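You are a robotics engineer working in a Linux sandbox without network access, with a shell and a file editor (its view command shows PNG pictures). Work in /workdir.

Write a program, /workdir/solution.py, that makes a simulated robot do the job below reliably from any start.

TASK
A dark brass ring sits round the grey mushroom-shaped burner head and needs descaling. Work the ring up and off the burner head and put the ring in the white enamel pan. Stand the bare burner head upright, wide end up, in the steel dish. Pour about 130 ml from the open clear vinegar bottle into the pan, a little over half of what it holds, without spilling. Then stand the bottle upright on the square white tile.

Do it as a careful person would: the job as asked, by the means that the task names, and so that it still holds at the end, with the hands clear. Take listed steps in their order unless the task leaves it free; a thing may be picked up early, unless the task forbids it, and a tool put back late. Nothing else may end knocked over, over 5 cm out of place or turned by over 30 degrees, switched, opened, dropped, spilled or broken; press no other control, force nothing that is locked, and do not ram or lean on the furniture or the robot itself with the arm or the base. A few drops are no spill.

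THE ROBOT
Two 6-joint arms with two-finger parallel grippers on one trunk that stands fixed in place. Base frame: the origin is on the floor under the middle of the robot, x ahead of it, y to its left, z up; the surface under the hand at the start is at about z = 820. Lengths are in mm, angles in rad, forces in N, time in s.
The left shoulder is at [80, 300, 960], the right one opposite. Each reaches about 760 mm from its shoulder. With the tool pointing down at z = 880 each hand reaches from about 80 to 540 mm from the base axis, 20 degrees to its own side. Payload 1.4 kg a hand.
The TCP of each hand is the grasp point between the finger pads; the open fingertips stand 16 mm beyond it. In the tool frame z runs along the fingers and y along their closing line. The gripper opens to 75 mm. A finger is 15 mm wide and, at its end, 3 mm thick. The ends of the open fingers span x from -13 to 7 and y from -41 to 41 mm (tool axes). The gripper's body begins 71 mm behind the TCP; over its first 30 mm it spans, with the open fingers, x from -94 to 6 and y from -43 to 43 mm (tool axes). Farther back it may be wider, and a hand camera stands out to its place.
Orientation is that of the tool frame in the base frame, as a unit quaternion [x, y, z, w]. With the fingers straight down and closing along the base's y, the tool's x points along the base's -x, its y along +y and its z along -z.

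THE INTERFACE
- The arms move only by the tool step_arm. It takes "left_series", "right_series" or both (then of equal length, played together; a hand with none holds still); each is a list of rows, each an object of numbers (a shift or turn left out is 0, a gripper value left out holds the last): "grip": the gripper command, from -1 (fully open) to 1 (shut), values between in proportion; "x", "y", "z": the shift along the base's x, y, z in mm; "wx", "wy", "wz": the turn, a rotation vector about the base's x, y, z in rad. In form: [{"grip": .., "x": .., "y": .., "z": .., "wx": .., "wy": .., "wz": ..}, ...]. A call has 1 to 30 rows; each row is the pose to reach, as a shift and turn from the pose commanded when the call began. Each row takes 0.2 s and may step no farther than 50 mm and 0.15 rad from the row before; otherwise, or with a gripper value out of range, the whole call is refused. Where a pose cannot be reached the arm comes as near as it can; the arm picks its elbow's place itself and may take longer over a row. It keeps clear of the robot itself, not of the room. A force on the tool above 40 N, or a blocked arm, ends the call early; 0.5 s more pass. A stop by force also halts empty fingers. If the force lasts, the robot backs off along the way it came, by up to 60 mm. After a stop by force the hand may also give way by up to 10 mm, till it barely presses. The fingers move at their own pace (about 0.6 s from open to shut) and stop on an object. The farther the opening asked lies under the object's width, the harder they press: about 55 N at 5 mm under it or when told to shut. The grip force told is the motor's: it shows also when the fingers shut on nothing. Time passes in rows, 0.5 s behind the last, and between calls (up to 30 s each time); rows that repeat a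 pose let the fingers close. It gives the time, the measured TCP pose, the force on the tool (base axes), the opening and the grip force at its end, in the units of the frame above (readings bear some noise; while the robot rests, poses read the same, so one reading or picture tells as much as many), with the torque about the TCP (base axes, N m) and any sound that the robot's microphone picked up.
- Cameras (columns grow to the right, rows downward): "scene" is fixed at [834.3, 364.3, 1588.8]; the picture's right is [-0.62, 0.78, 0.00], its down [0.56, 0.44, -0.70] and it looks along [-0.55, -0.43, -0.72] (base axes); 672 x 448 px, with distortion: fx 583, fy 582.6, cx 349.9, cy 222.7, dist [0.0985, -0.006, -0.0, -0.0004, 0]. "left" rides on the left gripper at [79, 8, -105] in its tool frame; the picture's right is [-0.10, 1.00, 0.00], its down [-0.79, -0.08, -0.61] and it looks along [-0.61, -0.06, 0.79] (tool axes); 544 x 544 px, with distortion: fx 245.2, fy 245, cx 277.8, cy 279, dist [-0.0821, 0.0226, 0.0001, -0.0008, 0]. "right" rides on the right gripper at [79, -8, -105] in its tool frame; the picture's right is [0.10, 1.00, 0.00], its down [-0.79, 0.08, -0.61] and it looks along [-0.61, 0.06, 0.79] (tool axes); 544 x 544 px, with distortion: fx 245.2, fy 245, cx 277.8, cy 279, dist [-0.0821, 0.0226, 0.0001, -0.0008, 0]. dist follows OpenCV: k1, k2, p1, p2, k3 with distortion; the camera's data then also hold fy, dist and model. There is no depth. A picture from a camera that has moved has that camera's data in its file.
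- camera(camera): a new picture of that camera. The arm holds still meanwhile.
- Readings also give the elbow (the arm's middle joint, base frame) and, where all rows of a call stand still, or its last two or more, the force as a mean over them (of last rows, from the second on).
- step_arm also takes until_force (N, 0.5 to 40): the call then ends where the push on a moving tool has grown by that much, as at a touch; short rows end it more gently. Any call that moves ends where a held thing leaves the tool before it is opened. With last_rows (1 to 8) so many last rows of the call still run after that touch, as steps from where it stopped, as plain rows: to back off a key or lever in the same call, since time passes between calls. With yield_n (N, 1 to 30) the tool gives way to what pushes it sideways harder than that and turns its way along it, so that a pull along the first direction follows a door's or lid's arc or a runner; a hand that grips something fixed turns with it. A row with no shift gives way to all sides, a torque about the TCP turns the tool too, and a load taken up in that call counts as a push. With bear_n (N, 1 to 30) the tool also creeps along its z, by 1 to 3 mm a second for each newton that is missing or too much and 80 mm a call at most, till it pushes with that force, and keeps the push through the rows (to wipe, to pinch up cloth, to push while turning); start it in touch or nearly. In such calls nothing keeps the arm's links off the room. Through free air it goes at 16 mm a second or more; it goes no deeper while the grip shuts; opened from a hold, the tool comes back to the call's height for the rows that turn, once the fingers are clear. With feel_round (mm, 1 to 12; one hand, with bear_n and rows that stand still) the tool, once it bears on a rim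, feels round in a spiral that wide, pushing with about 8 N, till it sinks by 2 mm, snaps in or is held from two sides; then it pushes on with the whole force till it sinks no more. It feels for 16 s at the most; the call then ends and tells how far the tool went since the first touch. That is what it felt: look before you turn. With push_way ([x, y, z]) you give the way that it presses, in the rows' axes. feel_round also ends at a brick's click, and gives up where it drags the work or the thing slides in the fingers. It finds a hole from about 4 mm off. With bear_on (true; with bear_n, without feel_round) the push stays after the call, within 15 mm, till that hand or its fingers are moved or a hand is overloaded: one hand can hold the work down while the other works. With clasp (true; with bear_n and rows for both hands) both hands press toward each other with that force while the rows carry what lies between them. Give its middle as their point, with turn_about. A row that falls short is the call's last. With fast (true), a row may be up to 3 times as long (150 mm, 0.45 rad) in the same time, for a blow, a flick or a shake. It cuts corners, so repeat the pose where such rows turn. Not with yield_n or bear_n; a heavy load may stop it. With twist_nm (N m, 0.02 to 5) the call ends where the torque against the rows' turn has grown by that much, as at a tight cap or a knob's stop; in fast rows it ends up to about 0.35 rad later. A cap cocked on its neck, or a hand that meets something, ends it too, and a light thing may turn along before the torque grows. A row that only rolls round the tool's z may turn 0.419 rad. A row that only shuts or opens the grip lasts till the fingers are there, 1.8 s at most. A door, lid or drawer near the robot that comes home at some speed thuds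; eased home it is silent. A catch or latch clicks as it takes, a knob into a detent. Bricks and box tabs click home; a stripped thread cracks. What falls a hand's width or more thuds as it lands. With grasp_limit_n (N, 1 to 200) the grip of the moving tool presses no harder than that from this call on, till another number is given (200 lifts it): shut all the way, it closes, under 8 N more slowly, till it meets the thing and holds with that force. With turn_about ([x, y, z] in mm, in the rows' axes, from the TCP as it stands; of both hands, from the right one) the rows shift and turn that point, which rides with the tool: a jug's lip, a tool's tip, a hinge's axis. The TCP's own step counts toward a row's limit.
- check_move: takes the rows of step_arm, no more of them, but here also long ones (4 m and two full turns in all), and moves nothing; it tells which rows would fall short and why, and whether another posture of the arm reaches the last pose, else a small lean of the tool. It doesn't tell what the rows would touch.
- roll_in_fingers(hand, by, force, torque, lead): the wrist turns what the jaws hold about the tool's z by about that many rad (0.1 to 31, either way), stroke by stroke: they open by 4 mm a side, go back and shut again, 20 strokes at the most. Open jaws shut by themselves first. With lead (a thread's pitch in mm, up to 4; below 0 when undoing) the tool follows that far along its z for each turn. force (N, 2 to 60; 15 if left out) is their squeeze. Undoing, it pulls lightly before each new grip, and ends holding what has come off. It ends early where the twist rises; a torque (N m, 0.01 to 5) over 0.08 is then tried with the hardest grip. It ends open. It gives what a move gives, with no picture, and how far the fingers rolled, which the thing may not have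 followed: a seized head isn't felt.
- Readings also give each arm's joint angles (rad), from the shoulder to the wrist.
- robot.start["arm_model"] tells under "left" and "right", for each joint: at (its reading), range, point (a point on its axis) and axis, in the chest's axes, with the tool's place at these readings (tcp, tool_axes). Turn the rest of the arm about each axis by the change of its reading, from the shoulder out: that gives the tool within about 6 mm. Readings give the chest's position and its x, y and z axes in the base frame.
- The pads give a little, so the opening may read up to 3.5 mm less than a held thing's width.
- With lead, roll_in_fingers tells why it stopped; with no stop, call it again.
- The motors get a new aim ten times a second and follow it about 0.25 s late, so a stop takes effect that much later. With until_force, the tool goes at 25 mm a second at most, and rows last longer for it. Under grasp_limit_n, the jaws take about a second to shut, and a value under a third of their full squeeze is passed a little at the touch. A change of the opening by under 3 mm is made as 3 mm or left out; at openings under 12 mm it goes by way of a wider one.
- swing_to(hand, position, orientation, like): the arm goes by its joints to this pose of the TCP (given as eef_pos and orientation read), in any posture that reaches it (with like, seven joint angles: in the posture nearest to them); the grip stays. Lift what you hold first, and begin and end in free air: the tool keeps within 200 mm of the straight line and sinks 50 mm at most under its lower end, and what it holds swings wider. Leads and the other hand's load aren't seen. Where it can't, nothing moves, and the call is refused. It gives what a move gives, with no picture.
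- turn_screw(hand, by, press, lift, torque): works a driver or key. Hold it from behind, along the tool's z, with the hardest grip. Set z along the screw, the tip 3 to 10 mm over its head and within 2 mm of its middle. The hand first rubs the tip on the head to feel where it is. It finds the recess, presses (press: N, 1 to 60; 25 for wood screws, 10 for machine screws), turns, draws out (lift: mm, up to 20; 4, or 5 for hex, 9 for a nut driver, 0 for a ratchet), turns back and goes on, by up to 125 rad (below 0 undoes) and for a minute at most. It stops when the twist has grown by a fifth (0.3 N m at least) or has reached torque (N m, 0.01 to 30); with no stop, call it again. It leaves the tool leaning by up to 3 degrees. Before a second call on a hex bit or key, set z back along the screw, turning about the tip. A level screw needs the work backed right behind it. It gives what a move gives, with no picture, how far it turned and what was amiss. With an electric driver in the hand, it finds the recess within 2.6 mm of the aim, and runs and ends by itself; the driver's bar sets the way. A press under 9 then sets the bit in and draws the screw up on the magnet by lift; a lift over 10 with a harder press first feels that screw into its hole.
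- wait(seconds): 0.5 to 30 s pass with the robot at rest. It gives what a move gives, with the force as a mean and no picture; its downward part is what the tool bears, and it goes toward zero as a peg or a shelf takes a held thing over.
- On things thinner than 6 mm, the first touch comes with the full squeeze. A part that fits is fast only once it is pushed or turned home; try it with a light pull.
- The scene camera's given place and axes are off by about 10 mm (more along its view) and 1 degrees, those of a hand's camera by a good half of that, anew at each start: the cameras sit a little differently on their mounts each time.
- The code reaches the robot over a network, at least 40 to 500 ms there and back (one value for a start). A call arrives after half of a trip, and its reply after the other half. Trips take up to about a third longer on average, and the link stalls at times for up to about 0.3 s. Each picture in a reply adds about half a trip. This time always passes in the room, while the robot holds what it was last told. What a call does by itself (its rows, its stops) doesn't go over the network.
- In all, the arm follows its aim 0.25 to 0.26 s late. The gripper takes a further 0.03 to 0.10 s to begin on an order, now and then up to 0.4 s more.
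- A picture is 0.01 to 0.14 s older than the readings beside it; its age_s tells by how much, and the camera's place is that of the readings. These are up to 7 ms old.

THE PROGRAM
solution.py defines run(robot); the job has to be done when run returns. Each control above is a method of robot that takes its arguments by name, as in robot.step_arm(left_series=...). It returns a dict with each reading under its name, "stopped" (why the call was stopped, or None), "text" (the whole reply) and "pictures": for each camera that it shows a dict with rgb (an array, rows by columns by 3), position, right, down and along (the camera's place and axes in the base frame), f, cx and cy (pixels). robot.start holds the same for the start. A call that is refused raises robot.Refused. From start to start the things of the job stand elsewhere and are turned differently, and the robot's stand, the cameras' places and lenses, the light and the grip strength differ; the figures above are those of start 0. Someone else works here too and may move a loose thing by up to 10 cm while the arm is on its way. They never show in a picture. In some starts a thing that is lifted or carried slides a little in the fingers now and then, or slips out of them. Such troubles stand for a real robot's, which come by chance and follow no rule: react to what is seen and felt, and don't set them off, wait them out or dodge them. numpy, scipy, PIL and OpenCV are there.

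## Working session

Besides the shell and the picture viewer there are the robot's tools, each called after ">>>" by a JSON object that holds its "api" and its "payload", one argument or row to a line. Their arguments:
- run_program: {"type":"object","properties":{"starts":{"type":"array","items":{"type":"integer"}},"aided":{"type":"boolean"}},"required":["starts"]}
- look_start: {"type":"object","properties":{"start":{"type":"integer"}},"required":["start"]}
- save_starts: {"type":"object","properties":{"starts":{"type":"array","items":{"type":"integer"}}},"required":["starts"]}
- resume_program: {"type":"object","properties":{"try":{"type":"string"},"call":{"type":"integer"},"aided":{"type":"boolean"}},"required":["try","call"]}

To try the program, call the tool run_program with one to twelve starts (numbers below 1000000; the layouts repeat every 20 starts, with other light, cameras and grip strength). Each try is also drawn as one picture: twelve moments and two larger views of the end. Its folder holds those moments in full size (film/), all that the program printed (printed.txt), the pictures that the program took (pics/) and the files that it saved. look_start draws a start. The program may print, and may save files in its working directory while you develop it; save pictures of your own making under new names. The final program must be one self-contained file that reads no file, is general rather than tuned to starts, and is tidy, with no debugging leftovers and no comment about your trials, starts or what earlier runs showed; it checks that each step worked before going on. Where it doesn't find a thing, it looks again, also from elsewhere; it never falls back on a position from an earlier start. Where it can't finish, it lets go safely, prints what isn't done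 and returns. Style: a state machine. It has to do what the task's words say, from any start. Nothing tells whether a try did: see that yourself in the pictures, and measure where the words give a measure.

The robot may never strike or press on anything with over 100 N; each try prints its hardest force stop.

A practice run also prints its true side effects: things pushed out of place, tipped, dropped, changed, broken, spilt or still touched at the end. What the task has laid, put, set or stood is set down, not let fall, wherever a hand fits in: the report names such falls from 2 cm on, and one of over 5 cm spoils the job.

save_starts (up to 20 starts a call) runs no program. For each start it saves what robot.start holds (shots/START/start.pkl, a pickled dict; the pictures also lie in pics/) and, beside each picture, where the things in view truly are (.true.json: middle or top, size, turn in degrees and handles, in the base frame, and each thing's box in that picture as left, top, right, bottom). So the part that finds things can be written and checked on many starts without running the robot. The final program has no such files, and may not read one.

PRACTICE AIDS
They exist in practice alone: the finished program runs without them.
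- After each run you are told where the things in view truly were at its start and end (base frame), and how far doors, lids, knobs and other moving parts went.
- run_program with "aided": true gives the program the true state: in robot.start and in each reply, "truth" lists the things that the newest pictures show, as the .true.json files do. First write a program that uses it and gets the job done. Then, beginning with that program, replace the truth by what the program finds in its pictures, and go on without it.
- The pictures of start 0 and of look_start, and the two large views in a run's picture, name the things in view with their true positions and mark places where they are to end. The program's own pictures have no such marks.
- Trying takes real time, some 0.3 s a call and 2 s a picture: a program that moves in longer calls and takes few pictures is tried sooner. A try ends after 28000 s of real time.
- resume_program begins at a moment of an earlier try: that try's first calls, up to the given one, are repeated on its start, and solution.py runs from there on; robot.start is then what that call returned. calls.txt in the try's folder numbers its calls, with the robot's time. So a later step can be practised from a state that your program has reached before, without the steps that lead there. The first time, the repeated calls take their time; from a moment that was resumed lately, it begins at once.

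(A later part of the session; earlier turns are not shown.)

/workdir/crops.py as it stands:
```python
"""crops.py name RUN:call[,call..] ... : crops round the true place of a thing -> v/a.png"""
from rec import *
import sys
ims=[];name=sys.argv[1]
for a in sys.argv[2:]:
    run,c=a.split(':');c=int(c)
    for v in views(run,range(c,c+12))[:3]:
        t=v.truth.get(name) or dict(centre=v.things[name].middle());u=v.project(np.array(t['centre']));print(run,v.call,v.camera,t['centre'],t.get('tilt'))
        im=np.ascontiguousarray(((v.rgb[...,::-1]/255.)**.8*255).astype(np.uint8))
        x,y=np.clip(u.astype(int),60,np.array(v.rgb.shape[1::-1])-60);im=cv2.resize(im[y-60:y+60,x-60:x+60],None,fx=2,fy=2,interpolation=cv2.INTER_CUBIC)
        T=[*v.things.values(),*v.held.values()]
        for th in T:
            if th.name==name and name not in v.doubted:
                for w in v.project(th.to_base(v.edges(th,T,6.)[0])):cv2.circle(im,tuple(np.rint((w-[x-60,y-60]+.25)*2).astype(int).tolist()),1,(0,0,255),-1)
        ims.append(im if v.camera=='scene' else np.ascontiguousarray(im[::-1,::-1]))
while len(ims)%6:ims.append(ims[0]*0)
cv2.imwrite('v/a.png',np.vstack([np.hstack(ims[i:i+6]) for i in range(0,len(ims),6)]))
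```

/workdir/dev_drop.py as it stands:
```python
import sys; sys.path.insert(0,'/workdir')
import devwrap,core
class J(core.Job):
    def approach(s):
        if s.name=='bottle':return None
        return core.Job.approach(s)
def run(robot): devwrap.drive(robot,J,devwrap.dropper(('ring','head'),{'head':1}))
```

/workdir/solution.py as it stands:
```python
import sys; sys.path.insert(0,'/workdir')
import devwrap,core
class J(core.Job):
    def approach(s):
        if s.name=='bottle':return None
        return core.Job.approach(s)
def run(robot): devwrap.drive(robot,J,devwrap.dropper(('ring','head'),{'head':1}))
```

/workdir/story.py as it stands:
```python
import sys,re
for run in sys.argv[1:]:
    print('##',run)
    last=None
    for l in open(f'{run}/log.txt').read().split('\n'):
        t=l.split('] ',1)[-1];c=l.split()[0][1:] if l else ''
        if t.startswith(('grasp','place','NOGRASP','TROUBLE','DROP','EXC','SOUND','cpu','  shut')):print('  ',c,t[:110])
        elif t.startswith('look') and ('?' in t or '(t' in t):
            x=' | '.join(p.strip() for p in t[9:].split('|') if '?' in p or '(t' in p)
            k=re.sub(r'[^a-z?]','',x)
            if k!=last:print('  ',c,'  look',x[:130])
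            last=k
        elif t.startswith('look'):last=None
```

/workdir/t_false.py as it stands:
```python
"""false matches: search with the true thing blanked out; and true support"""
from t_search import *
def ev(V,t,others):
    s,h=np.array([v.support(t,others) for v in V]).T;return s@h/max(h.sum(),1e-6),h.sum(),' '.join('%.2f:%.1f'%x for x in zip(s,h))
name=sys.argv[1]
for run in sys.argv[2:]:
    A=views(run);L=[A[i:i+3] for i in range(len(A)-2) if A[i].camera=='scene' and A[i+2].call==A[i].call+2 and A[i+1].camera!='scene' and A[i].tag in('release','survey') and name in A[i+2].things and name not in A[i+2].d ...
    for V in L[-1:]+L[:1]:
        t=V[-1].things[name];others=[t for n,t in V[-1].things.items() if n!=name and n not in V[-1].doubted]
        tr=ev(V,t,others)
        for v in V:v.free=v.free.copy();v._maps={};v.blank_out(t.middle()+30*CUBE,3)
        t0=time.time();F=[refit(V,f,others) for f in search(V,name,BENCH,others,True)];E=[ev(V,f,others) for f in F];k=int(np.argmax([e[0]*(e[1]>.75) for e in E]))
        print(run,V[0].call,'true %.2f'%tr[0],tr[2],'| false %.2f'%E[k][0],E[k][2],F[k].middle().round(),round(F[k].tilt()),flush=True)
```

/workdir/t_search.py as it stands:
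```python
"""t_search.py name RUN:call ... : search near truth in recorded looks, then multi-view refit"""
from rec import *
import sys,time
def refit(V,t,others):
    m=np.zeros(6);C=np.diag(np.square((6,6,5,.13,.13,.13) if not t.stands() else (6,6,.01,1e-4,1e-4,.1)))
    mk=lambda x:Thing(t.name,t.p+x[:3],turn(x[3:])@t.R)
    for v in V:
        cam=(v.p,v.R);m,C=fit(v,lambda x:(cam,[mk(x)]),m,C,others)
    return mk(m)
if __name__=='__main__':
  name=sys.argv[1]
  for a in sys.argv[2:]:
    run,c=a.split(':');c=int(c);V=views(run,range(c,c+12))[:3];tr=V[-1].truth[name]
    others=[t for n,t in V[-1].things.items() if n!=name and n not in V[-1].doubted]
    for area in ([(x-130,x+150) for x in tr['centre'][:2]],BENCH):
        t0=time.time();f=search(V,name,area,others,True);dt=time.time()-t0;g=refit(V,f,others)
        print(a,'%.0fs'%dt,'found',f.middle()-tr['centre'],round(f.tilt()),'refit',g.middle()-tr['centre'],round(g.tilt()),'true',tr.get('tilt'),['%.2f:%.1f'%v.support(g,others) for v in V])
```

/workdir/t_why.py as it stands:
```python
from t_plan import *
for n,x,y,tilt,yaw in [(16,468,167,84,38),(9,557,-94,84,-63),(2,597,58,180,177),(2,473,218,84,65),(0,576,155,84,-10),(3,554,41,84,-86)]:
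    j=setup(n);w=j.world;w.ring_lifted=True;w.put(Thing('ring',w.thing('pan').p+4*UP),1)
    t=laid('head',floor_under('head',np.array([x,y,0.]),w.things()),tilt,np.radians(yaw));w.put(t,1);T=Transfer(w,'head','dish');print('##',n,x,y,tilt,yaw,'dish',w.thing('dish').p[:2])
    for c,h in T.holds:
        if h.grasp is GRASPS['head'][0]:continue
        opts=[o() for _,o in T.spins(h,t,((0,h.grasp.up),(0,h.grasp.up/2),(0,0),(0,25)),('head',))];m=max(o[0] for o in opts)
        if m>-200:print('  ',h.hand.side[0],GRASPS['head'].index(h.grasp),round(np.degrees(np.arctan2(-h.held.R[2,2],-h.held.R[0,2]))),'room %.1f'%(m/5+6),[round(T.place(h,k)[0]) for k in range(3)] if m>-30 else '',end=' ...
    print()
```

```bash
cd /workdir; sed -i "s/{'head':1}/{'head':.8,'ring':.5}/" dev_drop.py; cp dev_drop.py solution.py; cp p*_*.py old/
```

```text
(no output)
```

>>> {"api": "run_program", "payload": {
  "starts": [7,11,15,3,8,13,19,10],
  "aided": true
}}

```text
start 7: the program ran to its end; ended at 194 s after 115 calls; force stops 0; side effects: stove burner tipped; picture: runs/016_start7/film.png
truly, at the start (base frame, mm): brass collar middle [450.0, -50.0, 837.0], turned -90.0 degrees; enamel soaking pan middle [580.0, -40.0, 848.0], turned -90.0 degrees; stove burner head middle [450.0, -50.0, 845.0], turned -90.0 degrees; steel parts dish middle [389.0, 85.0, 841.0], turned 79.0 degrees; vinegar bottle middle [537.0, -213.0, 907.0], turned 71.0 degrees; glue drip tile middle [411.0, -289.0, 823.0], turned 55.0 degrees; vinegar bottle cap middle [510.0, -300.0, 827.0], turned -90.0 degrees; vice jaw middle [368.0, 430.0, 890.0], slid to 0.0 (shut 0.0, open 80.0); half-inch spanner middle [692.0, 120.0, 823.0], turned 1.0 degrees; filler cap middle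 [663.0, -403.0, 968.0], turned -90.0 degrees; three-eighths spanner middle [692.0, 70.0, 823.0], turned -6.0 degrees; steel stove plate middle [850.0, 280.0, 824.0], turned -96.0 degrees; pressure lantern middle [740.0, -400.0, 1052.0], turned -90.0 degrees; plywood work stand middle [750.0, -419.0, 852.0], turned -84.0 degrees; hard foam pad middle [780.0, -178.0, 840.0], turned -90.0 degrees; looped generator tube middle [730.0, -404.0, 1069.0], turned -90.0 degrees
truly, at the end (base frame, mm): brass collar middle [581.0, -38.0, 841.0], turned -91.0 degrees; enamel soaking pan middle [581.0, -40.0, 848.0], turned -90.0 degrees; stove burner head middle [488.0, -81.0, 845.0], turned 29.0 degrees; steel parts dish middle [389.0, 86.0, 841.0], turned 79.0 degrees; vinegar bottle middle [537.0, -213.0, 907.0], turned 71.0 degrees; glue drip tile middle [411.0, -289.0, 823.0], turned 55.0 degrees; vice jaw middle [368.0, 430.0, 890.0], slid to 0.0 (shut 0.0, open 80.0); vinegar bottle cap middle [510.0, -300.0, 827.0], turned -90.0 degrees; filler cap middle [663.0, -403.0, 968.0], turned -90.0 degrees; looped generator tube middle [730.0, -404.0, 1069.0], turned -90.0 degrees; half-inch spanner middle [692.0, 120.0, 823.0], turned 1.0 degrees; lantern mantle middle [751.0, -376.0, 1089.0], turned -90.0 degrees; left mantle holder middle [751.0, -378.0, 1112.0], turned to 0.0 degrees (shut 0.0, open 8.0); generator jam nut middle [742.0, -406.0, 1023.0], turned to 0.0 degrees (shut 0.0, open 1440.0); three-eighths spanner middle [692.0, 70.0, 823.0], turned -6.0 degrees; lantern mantle middle [751.0, -419.0, 1088.0], turned -90.0 degrees
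truly, parts that move: vice jaw slides from 0 (shut) to 80 (open) mm: 0 at the start, 0 to 0 on the way, 0 at the end; fuel valve wheel turns from 0 (shut) to 180 (open) degrees: 0 at the start, 0 to 0 on the way, 0 at the end; left mantle holder turns from 0 (shut) to 8 (open) degrees: 0 at the start, 0 to 0 on the way, 0 at the end; generator jam nut turns from 0 (shut) to 1440 (open) degrees: 0 at the start, 0 to 0 on the way, 0 at the end
carry: (harness) the held thing left the tool
carry: (harness) the held thing left the tool
approach: no hand can bring the head to the dish
approach: no hand can bring the head to the dish
approach: no hand can bring the head to the dish
approach: no hand can bring the head to the dish
Not done, or not seen to be: the head at the dish.
Not done, or not seen to be: the bottle at the tile.
Not done: the pouring.
About 0 ml have been poured.

start 11: the program ran to its end; ended at 229 s after 164 calls; force stops 0; side effects: none; picture: runs/016_start11/film.png
truly, at the start (base frame, mm): brass collar middle [450.0, 0.0, 837.0], turned -90.0 degrees; enamel soaking pan middle [580.0, 10.0, 848.0], turned -90.0 degrees; stove burner head middle [450.0, 0.0, 845.0], turned -90.0 degrees; steel parts dish middle [451.0, 207.0, 841.0], turned 169.0 degrees; vinegar bottle middle [573.0, -129.0, 907.0], turned 132.0 degrees; glue drip tile middle [375.0, -160.0, 823.0], turned -64.0 degrees; vinegar bottle cap middle [510.0, -250.0, 827.0], turned -90.0 degrees; vice jaw middle [368.0, 480.0, 890.0], slid to 0.0 (shut 0.0, open 80.0); vice screw bar middle [293.0, 480.0, 866.0], turned to 0.0 degrees (shut 0.0, open 200.0); filler cap middle [663.0, -353.0, 968.0], turned -90.0 degrees; half-inch spanner middle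 [692.0, 170.0, 823.0], turned 1.0 degrees; three-eighths spanner middle [692.0, 120.0, 823.0], turned -6.0 degrees; pressure lantern middle [740.0, -350.0, 1052.0], turned -90.0 degrees; plywood work stand middle [750.0, -369.0, 852.0], turned -84.0 degrees; looped generator tube middle [730.0, -354.0, 1069.0], turned -90.0 degrees; fuel valve wheel middle [754.0, -426.0, 989.0], turned to 0.0 degrees (shut 0.0, open 180.0)
truly, at the end (base frame, mm): brass collar middle [578.0, 12.0, 841.0], turned 89.0 degrees; enamel soaking pan middle [580.0, 10.0, 848.0], turned -90.0 degrees; stove burner head middle [454.0, 207.0, 859.0], turned -13.0 degrees; steel parts dish middle [451.0, 207.0, 841.0], turned 169.0 degrees; vinegar bottle middle [573.0, -129.0, 907.0], turned 132.0 degrees; glue drip tile middle [375.0, -160.0, 823.0], turned -64.0 degrees; vinegar bottle cap middle [510.0, -250.0, 827.0], turned -90.0 degrees; vice jaw middle [368.0, 480.0, 890.0], slid to 0.0 (shut 0.0, open 80.0); vice screw bar middle [293.0, 480.0, 866.0], turned to 0.0 degrees (shut 0.0, open 200.0); filler cap middle [663.0, -353.0, 968.0], turned -90.0 degrees; looped generator tube middle [730.0, -354.0, 1069.0], turned -90.0 degrees; lantern mantle middle [751.0, -326.0, 1089.0], turned -90.0 degrees; generator jam nut middle [742.0, -356.0, 1023.0], turned to 0.0 degrees (shut 0.0, open 1440.0); half-inch spanner middle [692.0, 170.0, 823.0], turned 1.0 degrees; left mantle holder middle [751.0, -328.0, 1112.0], turned to 0.0 degrees (shut 0.0, open 8.0); three-eighths spanner middle [692.0, 120.0, 823.0], turned -6.0 degrees
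truly, parts that move: vice jaw slides from 0 (shut) to 80 (open) mm: 0 at the start, 0 to 0 on the way, 0 at the end; vice screw bar turns from 0 (shut) to 200 (open) degrees: 0 at the start, 0 to 0 on the way, 0 at the end; fuel valve wheel turns from 0 (shut) to 180 (open) degrees: 0 at the start, 0 to 0 on the way, 0 at the end; lantern bail turns from 0 (shut) to 160 (open) degrees: -0 at the start, -0 to -0 on the way, -0 at the end; left mantle holder turns from 0 (shut) to 8 (open) degrees: 0 at the start, 0 to 0 on the way, 0 at the end; generator jam nut turns from 0 (shut) to 1440 (open) degrees: 0 at the start, 0 to 0 on the way, 0 at the end
carry: (harness) the held thing left the tool
carry: (harness) the held thing left the tool

start 15: the program ran to its end; ended at 318 s after 163 calls; force stops 0; side effects: soak pan was pushed out of place; picture: runs/016_start15/film.png
truly, at the start (base frame, mm): brass collar middle [500.0, -100.0, 837.0], turned -90.0 degrees; enamel soaking pan middle [630.0, -90.0, 848.0], turned -90.0 degrees; stove burner head middle [500.0, -100.0, 845.0], turned -90.0 degrees; steel parts dish middle [440.0, 97.0, 841.0], turned 79.0 degrees; vinegar bottle middle [612.0, -230.0, 907.0], turned -2.0 degrees; glue drip tile middle [461.0, -323.0, 823.0], turned 74.0 degrees; vice jaw middle [418.0, 380.0, 890.0], slid to 0.0 (shut 0.0, open 80.0); vice screw bar middle [343.0, 380.0, 866.0], turned to 0.0 degrees (shut 0.0, open 200.0); vinegar bottle cap middle [560.0, -350.0, 827.0], turned -90.0 degrees; filler cap middle [713.0, -453.0, 968.0], turned -90.0 degrees; half-inch spanner middle [742.0, 70.0, 823.0], turned 1.0 degrees; three-eighths spanner middle [742.0, 20.0, 823.0], turned -6.0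 degrees; hard foam pad middle [830.0, -228.0, 840.0], turned -90.0 degrees; pressure lantern middle [790.0, -450.0, 1052.0], turned -90.0 degrees; plywood work stand middle [800.0, -469.0, 852.0], turned -84.0 degrees
truly, at the end (base frame, mm): brass collar middle [655.0, -34.0, 841.0], turned 79.0 degrees; enamel soaking pan middle [657.0, -33.0, 848.0], turned -52.0 degrees; stove burner head middle [441.0, 97.0, 859.0], turned -112.0 degrees; steel parts dish middle [440.0, 97.0, 841.0], turned 79.0 degrees; vinegar bottle middle [612.0, -230.0, 907.0], turned -2.0 degrees; glue drip tile middle [461.0, -323.0, 823.0], turned 74.0 degrees; vice jaw middle [418.0, 380.0, 890.0], slid to 0.0 (shut 0.0, open 80.0); vice screw bar middle [343.0, 380.0, 866.0], turned to 0.0 degrees (shut 0.0, open 200.0); vinegar bottle cap middle [560.0, -350.0, 827.0], turned -90.0 degrees; filler cap middle [713.0, -453.0, 968.0], turned -90.0 degrees
truly, parts that move: vice jaw slides from 0 (shut) to 80 (open) mm: 0 at the start, 0 to 0 on the way, 0 at the end; vice screw bar turns from 0 (shut) to 200 (open) degrees: 0 at the start, 0 to 0 on the way, 0 at the end
carry: (harness) the held thing left the tool
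take: the fingers did not shut on the ring alone
carry: (harness) the held thing left the tool

start 3: the program ran to its end; ended at 305 s after 186 calls; force stops 0; side effects: none; picture: runs/016_start3/film.png
truly, at the start (base frame, mm): brass collar middle [550.0, 0.0, 837.0], turned -90.0 degrees; enamel soaking pan middle [680.0, 10.0, 848.0], turned -90.0 degrees; stove burner head middle [550.0, 0.0, 845.0], turned -90.0 degrees; steel parts dish middle [494.0, 136.0, 841.0], turned 10.0 degrees; vinegar bottle middle [580.0, -161.0, 907.0], turned -160.0 degrees; glue drip tile middle [468.0, -185.0, 823.0], turned 103.0 degrees; vice screw bar middle [393.0, 480.0, 866.0], turned to 0.0 degrees (shut 0.0, open 200.0); vice jaw middle [468.0, 480.0, 890.0], slid to 0.0 (shut 0.0, open 80.0); vinegar bottle cap middle [610.0, -250.0, 827.0], turned -90.0 degrees; filler cap middle [763.0, -353.0, 968.0], turned -90.0 degrees; half-inch spanner middle [792.0, 170.0, 823.0], turned 1.0 degrees; three-eighths spanner middle [792.0, 120.0, 823.0], turned -6.0 degrees
truly, at the end (base frame, mm): brass collar middle [681.0, 9.0, 841.0], turned 65.0 degrees; enamel soaking pan middle [680.0, 10.0, 848.0], turned -90.0 degrees; stove burner head middle [489.0, 137.0, 859.0], turned -127.0 degrees; steel parts dish middle [494.0, 136.0, 841.0], turned 10.0 degrees; vinegar bottle middle [580.0, -161.0, 907.0], turned -160.0 degrees; glue drip tile middle [468.0, -185.0, 823.0], turned 103.0 degrees; vice screw bar middle [393.0, 480.0, 866.0], turned to 0.0 degrees (shut 0.0, open 200.0); vice jaw middle [468.0, 480.0, 890.0], slid to 0.0 (shut 0.0, open 80.0); vinegar bottle cap middle [610.0, -250.0, 827.0], turned -90.0 degrees; filler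 cap middle [763.0, -353.0, 968.0], turned -90.0 degrees
truly, parts that move: vice screw bar turns from 0 (shut) to 200 (open) degrees: 0 at the start, 0 to 0 on the way, 0 at the end; vice jaw slides from 0 (shut) to 80 (open) mm: 0 at the start, 0 to 0 on the way, 0 at the end
lift: stopped in row 8 (right hand): the held thing left the tool; the commanded pose is now the measured one
carry: (harness) the held thing left the tool
carry: (harness) the held thing left the tool

start 8: the program ran to its end; ended at 2718 s after 510 calls; force stops 0; side effects: stove burner tipped; picture: runs/016_start8/film.png
truly, at the start (base frame, mm): brass collar middle [550.0, -50.0, 837.0], turned -90.0 degrees; enamel soaking pan middle [680.0, -40.0, 848.0], turned -90.0 degrees; stove burner head middle [550.0, -50.0, 845.0], turned -90.0 degrees; steel parts dish middle [592.0, 137.0, 841.0], turned -180.0 degrees; vinegar bottle middle [620.0, -203.0, 907.0], turned -31.0 degrees; glue drip tile middle [506.0, -244.0, 823.0], turned -68.0 degrees; vice screw bar middle [393.0, 430.0, 866.0], turned to 0.0 degrees (shut 0.0, open 200.0); vice jaw middle [468.0, 430.0, 890.0], slid to 0.0 (shut 0.0, open 80.0); vinegar bottle cap middle [610.0, -300.0, 827.0], turned -90.0 degrees; filler cap middle [763.0, -403.0, 968.0], turned -90.0 degrees
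truly, at the end (base frame, mm): brass collar middle [692.0, -19.0, 857.0], turned 3.0 degrees; enamel soaking pan middle [682.0, -41.0, 848.0], turned -90.0 degrees; stove burner head middle [606.0, 35.0, 843.0], turned 82.0 degrees; steel parts dish middle [592.0, 137.0, 841.0], turned -180.0 degrees; vinegar bottle middle [620.0, -203.0, 907.0], turned -31.0 degrees; glue drip tile middle [506.0, -244.0, 823.0], turned -68.0 degrees; vice screw bar middle [393.0, 430.0, 866.0], turned to 0.0 degrees (shut 0.0, open 200.0); vice jaw middle [468.0, 430.0, 890.0], slid to -0.0 (shut 0.0, open 80.0); vinegar bottle cap middle [610.0, -300.0, 827.0], turned -90.0 degrees; filler cap middle [763.0, -403.0, 968.0], turned -90.0 degrees
truly, parts that move: vice screw bar turns from 0 (shut) to 200 (open) degrees: 0 at the start, 0 to 0 on the way, 0 at the end; vice jaw slides from 0 (shut) to 80 (open) mm: 0 at the start, 0 to 0 on the way, -0 at the end; lantern bail turns from 0 (shut) to 160 (open) degrees: -0 at the start, -0 to -0 on the way, -0 at the end; fuel valve wheel turns from 0 (shut) to 180 (open) degrees: 0 at the start, 0 to 0 on the way, 0 at the end
carry: (harness) the held thing left the tool
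carry: (harness) the held thing left the tool
Not done, or not seen to be: the head at the dish.
Not done, or not seen to be: the bottle at the tile.
Not done: the pouring.
About 0 ml have been poured.

start 13: the program ran to its end; ended at 251 s after 165 calls; force stops 0; side effects: stove burner tipped; stove burner is still touched; picture: runs/016_start13/film.png
truly, at the start (base frame, mm): brass collar middle [550.0, -50.0, 837.0], turned -90.0 degrees; enamel soaking pan middle [680.0, -40.0, 848.0], turned -90.0 degrees; stove burner head middle [550.0, -50.0, 845.0], turned -90.0 degrees; steel parts dish middle [545.0, 155.0, 841.0], turned 156.0 degrees; vinegar bottle middle [621.0, -176.0, 907.0], turned 77.0 degrees; glue drip tile middle [490.0, -277.0, 823.0], turned -55.0 degrees; vice screw bar middle [393.0, 430.0, 866.0], turned to 0.0 degrees (shut 0.0, open 200.0); vice jaw middle [468.0, 430.0, 890.0], slid to 0.0 (shut 0.0, open 80.0); vinegar bottle cap middle [610.0, -300.0, 827.0], turned -90.0 degrees; filler cap middle [763.0, -403.0, 968.0], turned -90.0 degrees
truly, at the end (base frame, mm): brass collar middle [684.0, -42.0, 841.0], turned -83.0 degrees; enamel soaking pan middle [680.0, -40.0, 848.0], turned -90.0 degrees; stove burner head middle [542.0, 195.0, 968.0], turned 21.0 degrees; steel parts dish middle [545.0, 155.0, 841.0], turned 156.0 degrees; vinegar bottle middle [621.0, -176.0, 907.0], turned 77.0 degrees; glue drip tile middle [490.0, -277.0, 823.0], turned -55.0 degrees; vice jaw middle [468.0, 430.0, 890.0], slid to 0.0 (shut 0.0, open 80.0); vice screw bar middle [393.0, 430.0, 866.0], turned to 0.0 degrees (shut 0.0, open 200.0); half-inch spanner middle [792.0, 120.0, 823.0], turned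 1.0 degrees; three-eighths spanner middle [792.0, 70.0, 823.0], turned -6.0 degrees; vinegar bottle cap middle [610.0, -300.0, 827.0], turned -90.0 degrees; filler cap middle [763.0, -403.0, 968.0], turned -90.0 degrees
truly, parts that move: vice screw bar turns from 0 (shut) to 200 (open) degrees: 0 at the start, 0 to 0 on the way, 0 at the end; vice jaw slides from 0 (shut) to 80 (open) mm: 0 at the start, 0 to 0 on the way, 0 at the end
carry: (harness) the held thing left the tool
carry: (harness) the held thing left the tool
carry: no hand can bring the head to the dish
carry: no hand can bring the head to the dish
carry: no hand can bring the head to the dish
give_up: no hand can bring the head to the dish
give_up: no hand can bring the head to the dish
give_up: no hand can bring the head to the dish
give_up: no hand can bring the head to the dish
Not done, or not seen to be: the head at the dish.
Not done, or not seen to be: the bottle at the tile.
Not done: the pouring.
About 0 ml have been poured.

start 19: the program ran to its end; ended at 257 s after 171 calls; force stops 0; side effects: none; picture: runs/016_start19/film.png
truly, at the start (base frame, mm): brass collar middle [450.0, -50.0, 837.0], turned -90.0 degrees; enamel soaking pan middle [580.0, -40.0, 848.0], turned -90.0 degrees; stove burner head middle [450.0, -50.0, 845.0], turned -90.0 degrees; steel parts dish middle [449.0, 160.0, 841.0], turned 113.0 degrees; vinegar bottle middle [504.0, -201.0, 907.0], turned -11.0 degrees; glue drip tile middle [384.0, -264.0, 823.0], turned 63.0 degrees; vinegar bottle cap middle [510.0, -300.0, 827.0], turned -90.0 degrees; vice jaw middle [368.0, 430.0, 890.0], slid to 0.0 (shut 0.0, open 80.0); vice screw bar middle [293.0, 430.0, 866.0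], turned to 0.0 degrees (shut 0.0, open 200.0); half-inch spanner middle [692.0, 120.0, 823.0], turned 1.0 degrees; filler cap middle [663.0, -403.0, 968.0], turned -90.0 degrees; three-eighths spanner middle [692.0, 70.0, 823.0], turned -6.0 degrees; steel stove plate middle [850.0, 280.0, 824.0], turned -96.0 degrees; pressure lantern middle [740.0, -400.0, 1052.0], turned -90.0 degrees; plywood work stand middle [750.0, -419.0, 852.0], turned -84.0 degrees; hard foam pad middle [780.0, -178.0, 840.0], turned -90.0 degrees
truly, at the end (base frame, mm): brass collar middle [582.0, -40.0, 841.0], turned -127.0 degrees; enamel soaking pan middle [580.0, -40.0, 848.0], turned -90.0 degrees; stove burner head middle [450.0, 163.0, 859.0], turned 171.0 degrees; steel parts dish middle [449.0, 160.0, 841.0], turned 113.0 degrees; vinegar bottle middle [504.0, -201.0, 907.0], turned -11.0 degrees; glue drip tile middle [384.0, -264.0, 823.0], turned 63.0 degrees; vice jaw middle [368.0, 430.0, 890.0], slid to 0.0 (shut 0.0, open 80.0); vinegar bottle cap middle [510.0, -300.0, 827.0], turned -90.0 degrees; vice screw bar middle [293.0, 430.0, 866.0], turned to 0.0 degrees (shut 0.0, open 200.0); filler cap middle [663.0, -403.0, 968.0], turned -90.0 degrees; looped generator tube middle [730.0, -404.0, 1069.0], turned -90.0 degrees; half-inch spanner middle [692.0, 120.0, 823.0], turned 1.0 degrees; lantern mantle middle [751.0, -376.0, 1089.0], turned -90.0 degrees; left mantle holder middle [751.0, -378.0, 1112.0], turned to 0.0 degrees (shut 0.0, open 8.0); generator jam nut middle [742.0, -406.0, 1023.0], turned to 0.0 degrees (shut 0.0, open 1440.0); three-eighths spanner middle [692.0, 70.0, 823.0], turned -6.0 degrees
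truly, parts that move: vice jaw slides from 0 (shut) to 80 (open) mm: 0 at the start, 0 to 0 on the way, 0 at the end; vice screw bar turns from 0 (shut) to 200 (open) degrees: 0 at the start, 0 to 0 on the way, 0 at the end; fuel valve wheel turns from 0 (shut) to 180 (open) degrees: 0 at the start, 0 to 0 on the way, 0 at the end; lantern bail turns from 0 (shut) to 160 (open) degrees: -0 at the start, -0 to -0 on the way, -0 at the end; left mantle holder turns from 0 (shut) to 8 (open) degrees: 0 at the start, 0 to 0 on the way, 0 at the end; generator jam nut turns from 0 (shut) to 1440 (open) degrees: 0 at the start, 0 to 0 on the way, 0 at the end
carry: (harness) the held thing left the tool
carry: (harness) the held thing left the tool

start 10: the program ran to its end; ended at 332 s after 210 calls; force stops 0; side effects: none; picture: runs/016_start10/film.png
truly, at the start (base frame, mm): brass collar middle [500.0, 0.0, 837.0], turned -90.0 degrees; enamel soaking pan middle [630.0, 10.0, 848.0], turned -90.0 degrees; stove burner head middle [500.0, 0.0, 845.0], turned -90.0 degrees; steel parts dish middle [489.0, 186.0, 841.0], turned -95.0 degrees; vinegar bottle middle [601.0, -164.0, 907.0], turned -94.0 degrees; glue drip tile middle [422.0, -264.0, 823.0], turned -31.0 degrees; vinegar bottle cap middle [560.0, -250.0, 827.0], turned -90.0 degrees; vice jaw middle [418.0, 480.0, 890.0], slid to 0.0 (shut 0.0, open 80.0); vice screw bar middle [343.0, 480.0, 866.0], turned to 0.0 degrees (shut 0.0, open 200.0); filler cap middle [713.0, -353.0, 968.0], turned -90.0 degrees; half-inch spanner middle [742.0, 170.0, 823.0], turned 1.0 degrees; three-eighths spanner middle [742.0, 120.0, 823.0], turned -6.0 degrees; pressure lantern middle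 [790.0, -350.0, 1052.0], turned -90.0 degrees; plywood work stand middle [800.0, -369.0, 852.0], turned -84.0 degrees; looped generator tube middle [780.0, -354.0, 1069.0], turned -90.0 degrees; lantern bail middle [820.0, -392.0, 1003.0], turned to -0.0 degrees (shut 0.0, open 160.0)
truly, at the end (base frame, mm): brass collar middle [633.0, 8.0, 841.0], turned 104.0 degrees; enamel soaking pan middle [630.0, 10.0, 848.0], turned -90.0 degrees; stove burner head middle [486.0, 188.0, 859.0], turned -108.0 degrees; steel parts dish middle [489.0, 186.0, 841.0], turned -95.0 degrees; vinegar bottle middle [601.0, -164.0, 907.0], turned -94.0 degrees; glue drip tile middle [422.0, -264.0, 823.0], turned -31.0 degrees; vinegar bottle cap middle [560.0, -250.0, 827.0], turned -90.0 degrees; vice jaw middle [418.0, 480.0, 890.0], slid to 0.0 (shut 0.0, open 80.0); vice screw bar middle [343.0, 480.0, 866.0], turned to 0.0 degrees (shut 0.0, open 200.0); filler cap middle [713.0, -353.0, 968.0], turned -90.0 degrees; looped generator tube middle [780.0, -354.0, 1069.0], turned -90.0 degrees; lantern mantle middle [801.0, -326.0, 1089.0], turned -90.0 degrees; generator jam nut middle [792.0, -356.0, 1023.0], turned to 0.0 degrees (shut 0.0, open 1440.0); left mantle holder middle [801.0, -328.0, 1112.0], turned to 0.0 degrees (shut 0.0, open 8.0)
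truly, parts that move: vice jaw slides from 0 (shut) to 80 (open) mm: 0 at the start, 0 to 0 on the way, 0 at the end; vice screw bar turns from 0 (shut) to 200 (open) degrees: 0 at the start, 0 to 0 on the way, 0 at the end; lantern bail turns from 0 (shut) to 160 (open) degrees: -0 at the start, -0 to -0 on the way, -0 at the end; left mantle holder turns from 0 (shut) to 8 (open) degrees: 0 at the start, 0 to 0 on the way, 0 at the end; generator jam nut turns from 0 (shut) to 1440 (open) degrees: 0 at the start, 0 to 0 on the way, 0 at the end
carry: (harness) the held thing left the tool
carry: (harness) the held thing left the tool
```

```bash
cd /workdir; for s in 7 15 13; do python story.py runs/016_start$s | grep -v "look ring[^|?]*$" | cut -c1-150; done; python story.py runs/016_start8 | cut -c1-150| head -50
```

```text
## runs/016_start7
   11 grasp ring [448.1 -41.5 837.5] t0 right g0 p50 sw-10
   26   shut 65.9
   30 place (array([577.4, -28.5, 841.5]), 0)
   30 DROP ring 6 12 roll 1.4
   31 TROUBLE (harness) the held thing left the tool
   37 grasp ring [610.7 -40.8 841.5] t0 left g1 p45 sw-10
   55   shut 65.9
   59 place (array([579.5, -28.6, 841.5]), 0)
   76 grasp head [449.7 -41.1 845. ] t0 right g0 p50 sw-10
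   91   shut 46.2
   95 place (array([386.5,  91.9, 859. ]), 0)
   95 DROP head 5 13 roll -1.6
   96 TROUBLE (harness) the held thing left the tool
   102   look ring -4+11(t0/180 z+0) -/89:6/89:6 | head +1+9(t175/180 z+0) -/56:8/60:8
   102 NOGRASP
   102 TROUBLE no hand can bring the head to the dish
   105 NOGRASP
   105 TROUBLE no hand can bring the head to the dish
   108 NOGRASP
   108 TROUBLE no hand can bring the head to the dish
   111 NOGRASP
   111 TROUBLE no hand can bring the head to the dish
   111 cpu 51
## runs/016_start15
   6 grasp ring [504.7 -99.7 837.5] t0 right g0 p55 sw-0
   19   shut 67.3
   23 place (array([639.6, -86.2, 841.5]), 0)
   23 DROP ring 7 12 roll -1.5
   24 TROUBLE (harness) the held thing left the tool
   30 grasp ring [ 626.4 -111.5  841.6] t6 right g0 p50 sw-28
   48   shut 4.6
   48 TROUBLE the fingers did not shut on the ring alone
   54 grasp ring [675.9 -32.7 841.5] t0 right g0 p40 sw10
   72   shut 67.5
   76 place (array([666.7, -28.5, 841.5]), 0)
   95 grasp head [511.3 -96.9 845. ] t0 left g0 p50 sw0
   110   shut 46.6
   114 place (array([450.2,  99.2, 859. ]), 0)
   114 DROP head 4 14 roll 1.2
   115 TROUBLE (harness) the held thing left the tool
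   121 grasp head [491.7   5.9 845.4] t1 left g1 p45 sw-24
   139   shut 47.1
   143 place (array([450.8,  98.2, 859. ]), 0)
   159 cpu 63
## runs/016_start13
   6 grasp ring [547.7 -48.9 837.5] t0 right g0 p40 sw-0
   17   shut 68.2
   21 place (array([678. , -37.8, 841.5]), 0)
   21 DROP ring 3 12 roll 0.0
   22 TROUBLE (harness) the held thing left the tool
   28 grasp ring [573.3 -38.5 889.5] t2 right g1 p45 sw-10
   46   shut 66.8
   50 place (array([490. ,  25.3, 837.5]), 0)
   66 grasp ring [492.7  26.5 837.5] t0 right g0 p40 sw-0
   80   shut 66.3
   84 place (array([678.5, -37.3, 841.5]), 0)
   102 grasp head [549.4 -47.4 845. ] t0 left g0 p50 sw30
   120   shut 46.1
   124 place (array([544.4, 156.9, 859. ]), 0)
   124 DROP head 9 13 roll 0.0
   125 TROUBLE (harness) the held thing left the tool
   131   look head -0+2(t179/180 z+1) 63:7/63:9/58:8
   131 grasp head [534.6 189.6 859.6] t179 left g2 p-45 sw-56
   151   shut 37.2
   155 place None
   155 TROUBLE no hand can bring the head to the dish
   159 place None
   159 TROUBLE no hand can bring the head to the dish
   163 place None
   163 TROUBLE no hand can bring the head to the dish
   163 TROUBLE no hand can bring the head to the dish
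   163 TROUBLE no hand can bring the head to the dish
   163 TROUBLE no hand can bring the head to the dish
   163 TROUBLE no hand can bring the head to the dish
   163 cpu 52
## runs/016_start8
   6 grasp ring [552.5 -51.8 837.5] t0 right g0 p40 sw-0
   21   shut 67.6
   25 place (array([682.1, -41.1, 841.5]), 0)
   25 DROP ring 4 12 roll -1.6
   26 TROUBLE (harness) the held thing left the tool
   32   look ring +4-2(t92/90 z-3) 92:10/92:6/88:7
   32 NOGRASP
   32 grasp head [553.2 -50.3 845. ] t0 left g0 p50 sw30
   45   shut 46.0
   49 place (array([597.8, 134.2, 859. ]), 0)
   49 DROP head 4 14 roll 1.5
   50 TROUBLE (harness) the held thing left the tool
   56   look ring +4-4(t92/90 z-3) 90:10/89:7/90:6 | head? -31-11(t0/84 z+2) -12:7/14:9/-2:9
   71   look ring +3-4(t91/90 z-3) 91:10/90:8/92:6 | head -131+296(t61/84 z+8) -/49:8/-
   71 grasp head [474.6 330.9 851.3] t61 left g1 p45 sw62
   77   look ring +3-4(t91/90 z-3) 85:6/90:7/81:5 | head? -132+296(t61/84 z+8) -/39:7/-8:9
   81   look ring +3-5(t91/90 z-3) 91:10/90:7/92:6 | head -158+432(t63/84 z+6) -/52:8/-
   81 grasp head [447.9 466.9 848.8] t63 left g1 p45 sw58
   85 grasp head [439.5 446.1 856.7] t63 left g1 p45 sw58
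   89   look ring +3-3(t91/90 z-3) 91:10/89:7/- | head? -166+411(t63/84 z+14) -/50:7/15:9
   93   look ring +3-3(t91/90 z-3) 91:10/90:7/91:6 | head -158+428(t65/84 z+8) -/50:8/-
   93 grasp head [448.2 463.  850.9] t65 left g1 p45 sw71
   97   look ring +3-3(t91/90 z-3) 91:10/90:7/- | head? -158+428(t65/84 z+8) -/53:8/-6:9
   101   look ring +4-3(t91/90 z-3) 92:10/90:7/91:6 | head -157+428(t65/84 z+8) -/50:8/-
   101 grasp head [449.  463.2 851.1] t65 left g1 p45 sw72
   105   look ring +4-3(t91/90 z-3) 91:10/89:7/- | head? -157+428(t65/84 z+8) -/53:8/-4:9
   109   look ring +4-3(t91/90 z-3) 91:10/89:7/92:6 | head -159+428(t65/84 z+8) -/53:8/-
   109 grasp head [447.5 463.  850.7] t65 left g1 p45 sw68
   113   look ring +4-3(t91/90 z-3) 91:10/89:7/- | head? -159+428(t65/84 z+8) -/52:8/-7:9
   117   look ring +4-3(t91/90 z-3) 91:10/90:7/91:6 | head -155+435(t65/84 z+6) -/50:8/-
   117 grasp head [450.8 470.  848.5] t65 left g1 p45 sw68
   121 grasp head [ 377.5 -346.5  854.7] t41 right g1 p35 sw62
   127   look ring +3-4(t91/90 z-3) 91:10/91:6/- | head? -228-382(t41/84 z+12) 48:7/1:8/-2:9
   146   look ring +2-3(t91/90 z-3) 91:10/92:6/88:8 | head -133+294(t61/84 z+9) -/-/51:8
   146 grasp head [473.2 328.8 852.2] t61 left g1 p45 sw62
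   151   look ring +2-3(t91/90 z-3) 83:6/90:7/78:5 | head? -133+294(t61/84 z+9) -/44:8/2:9
   155   look ring +2-4(t91/90 z-3) 91:10/91:7/92:6 | head -156+403(t58/84 z+13) -/53:8/-
   155 grasp head [449.9 438.2 856.2] t58 left g1 p45 sw50
   159   look ring +2-4(t91/90 z-3) 91:10/90:7/- | head? -156+404(t58/84 z+13) -/53:8/7:9
   163   look ring +2-4(t91/90 z-3) 91:10/90:7/91:6 | head -157+431(t66/84 z+7) -/47:8/-
   163 grasp head [449.4 466.3 849.6] t66 left g1 p45 sw73
   167   look ring +2-4(t91/90 z-3) 91:10/90:7/- | head? -157+431(t66/84 z+7) -/53:8/-2:9
   171   look ring +2-4(t91/90 z-3) 91:10/91:7/91:6 | head -158+427(t65/84 z+8) -/49:8/-
   171 grasp head [447.7 462.  851. ] t65 left g1 p45 sw70
   175   look ring +2-4(t91/90 z-3) 91:10/90:7/- | head? -158+427(t65/84 z+8) -/54:8/-5:9
   184   look ring +2-4(t91/90 z-3) 91:10/88:8/90:6 | head -135+303(t62/84 z+9) -/47:8/-
   184 grasp head [470.7 338.  851.6] t62 left g1 p45 sw68
   189   look ring +2-4(t91/90 z-3) 86:4/91:7/79:2 | head? -135+303(t62/84 z+9) -/47:7/-6:9
   198   look ring +2-4(t91/90 z-3) 91:10/87:8/92:6 | head -157+409(t61/84 z+11) -/58:8/-
```

```bash
cd /workdir; grep -n "" runs/016_start15/log.txt | sed -n '/DROP ring/,/TROUBLE the fingers/p' | cut -d: -f2- | cut -c1-210 | tail -22; grep -A6 "shut 37.2" runs/016_start13/log.txt | cut -c1-200;  grep "hold head" runs/016_start13/log.txt | tail -3; python crops.py ring 016_start15:28 016_start15:37 016_start15:52; cp v/a.png v/b.png;  python crops.py head 016_start8:54 016_start8:59 016_start8:64 016_start8:69; python -c "
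import cv2,numpy as np
cv2.imwrite('v/a.png',np.vstack([cv2.imread('v/b.png'),cv2.imread('v/a.png')]))"
```

```text
[23 44s] DROP ring 7 12 roll -1.5
[24 58s] STOPPED (harness) the held thing left the tool
[24 58s] TROUBLE (harness) the held thing left the tool
[24 58s] == recover ring
[26 63s]   glide r 1 [ 579.4  -96.2 1025.4] err [ 1.9 -0.5 -3.8] [-0.2  0.4  0. ]
[26 63s] == survey ring
[27 66s]   glide r 1 [ 369.  -217.2 1060. ] err [ 0.5 -0.9 -2. ] [-0.1  0.2 -0.3]
[30 66s] look slr pan +10+4 86:10/67:10/81:9 | head +11+3 57:6/64:9/61:9 | tile +14+2 91:9/88:10/94:9 | dish +8+1 72:10/81:10/79:10 | bottle +13+5 41:10/56:7/61:7 | ring +10+3(t6/0 z+1) 82:10/92:6/88:5
[30 66s] == choose ring
[30 66s] == approach ring
[30 66s] grasp ring [ 626.4 -111.5  841.6] t6 right g0 p50 sw-28
[31 80s]   glide r 1 [ 557.2 -103.5  915.7] err [ 0.9 -0.7 -1.2] [0.2 0.2 0.2]
[34 80s] look slr pan +10+4 84:10/62:9/76:8 | head +11+3 53:3/63:9/64:7 | tile +14+2 90:9/89:8/- | dish +8+1 73:10/86:10/- | bottle +12+4 41:10/47:3/69:5 | ring +11+4(t3/0 z+0) 81:10/90:4/93:5
[35 88s]   glide r 2 [569.1 -98.7 865.3] err [2.2 3.4 4.6] [ 0.6 -0.5 -0.6]
[38 88s] look slr pan +10+4 82:9/71:7/73:6 | head +11+3 39:2/58:8/57:8 | tile +14+3 90:9/89:8/- | dish +8+1 73:10/84:10/- | bottle +12+4 40:10/-/60:5 | ring +10+4(t2/0 z-0) 80:10/-/87:4
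[38 88s] == take ring
[42 97s]   settle r err [ 2.5 -0.7  2.6] [ 0.  -0.8 -0.4]
[43 99s]   glide r 1 [ 622.5 -109.8  854.9] err [ 1.5 -0.7 11.8] [ 0.1 -1.  -0.2]
[47 105s]   settle r err [4.7 1.3 8.8] [ 0.  -1.6  0. ]
[48 107s]   shut 4.6
[48 107s] TROUBLE the fingers did not shut on the ring alone
[151 239s]   shut 37.2
[151 239s] == lift head
[152 242s]   glide l 1 [535.1 192.1 950.7] err [2.9 1.6 1.9] [0.6 1.4 0.4]
[155 242s] look srl pan -1+2 84:10/73:8/84:9 | tile -0+3 92:10/93:10/90:4 | dish -1+1 76:6/58:10/84:8 | bottle -0+3 46:9/65:9/55:2 | ring -1+2 90:10/93:5/91:8
[155 242s] hold head w 37.1 p [-5.2  1.2  0.4] axis -50.4 -0.9 tilt 172.8 sup 0.75 err [-2.6  2.8 11. ] true tilt 179
[155 242s] == choose head
[155 242s] == carry head
[155 242s] hold head w 37.1 p [-5.2  1.2  0.4] axis -50.4 -0.9 tilt 172.8 sup 0.75 err [-2.6  2.8 11. ] true tilt 179
[159 246s] hold head w 37.1 p [-5.1  1.2 -0. ] axis -50.6 -0.7 tilt 173.6 sup 0.82 err [-2.   2.9 11.2] true tilt 178
[163 250s] hold head w 37.1 p [-5.5  1.1  0.6] axis -50.6 -0.9 tilt 174.4 sup 0.84 err [-2.   2.7 10.7] true tilt 177
016_start15 28 scene [616.0, -115.0, 841.0] 0
016_start15 29 left [616.0, -115.0, 841.0] 0
016_start15 30 right [616.0, -115.0, 841.0] 0
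016_start15 37 left [616.0, -115.0, 841.0] 0
016_start15 38 right [616.0, -115.0, 841.0] 0
016_start15 52 scene [666.0, -38.0, 841.0] 0
016_start15 53 left [666.0, -38.0, 841.0] 0
016_start15 54 right [666.0, -38.0, 841.0] 0
016_start8 54 scene [606.0, 35.0, 843.0] 84
016_start8 55 right [606.0, 35.0, 843.0] 84
016_start8 56 left [606.0, 35.0, 843.0] 84
016_start8 59 scene [606.0, 35.0, 843.0] 84
016_start8 60 right [606.0, 35.0, 843.0] 84
016_start8 61 left [606.0, 35.0, 843.0] 84
016_start8 64 scene [606.0, 35.0, 843.0] 84
016_start8 65 right [606.0, 35.0, 843.0] 84
016_start8 66 left [606.0, 35.0, 843.0] 84
016_start8 69 scene [606.0, 35.0, 843.0] 84
016_start8 70 right [606.0, 35.0, 843.0] 84
016_start8 71 left [606.0, 35.0, 843.0] 84
```

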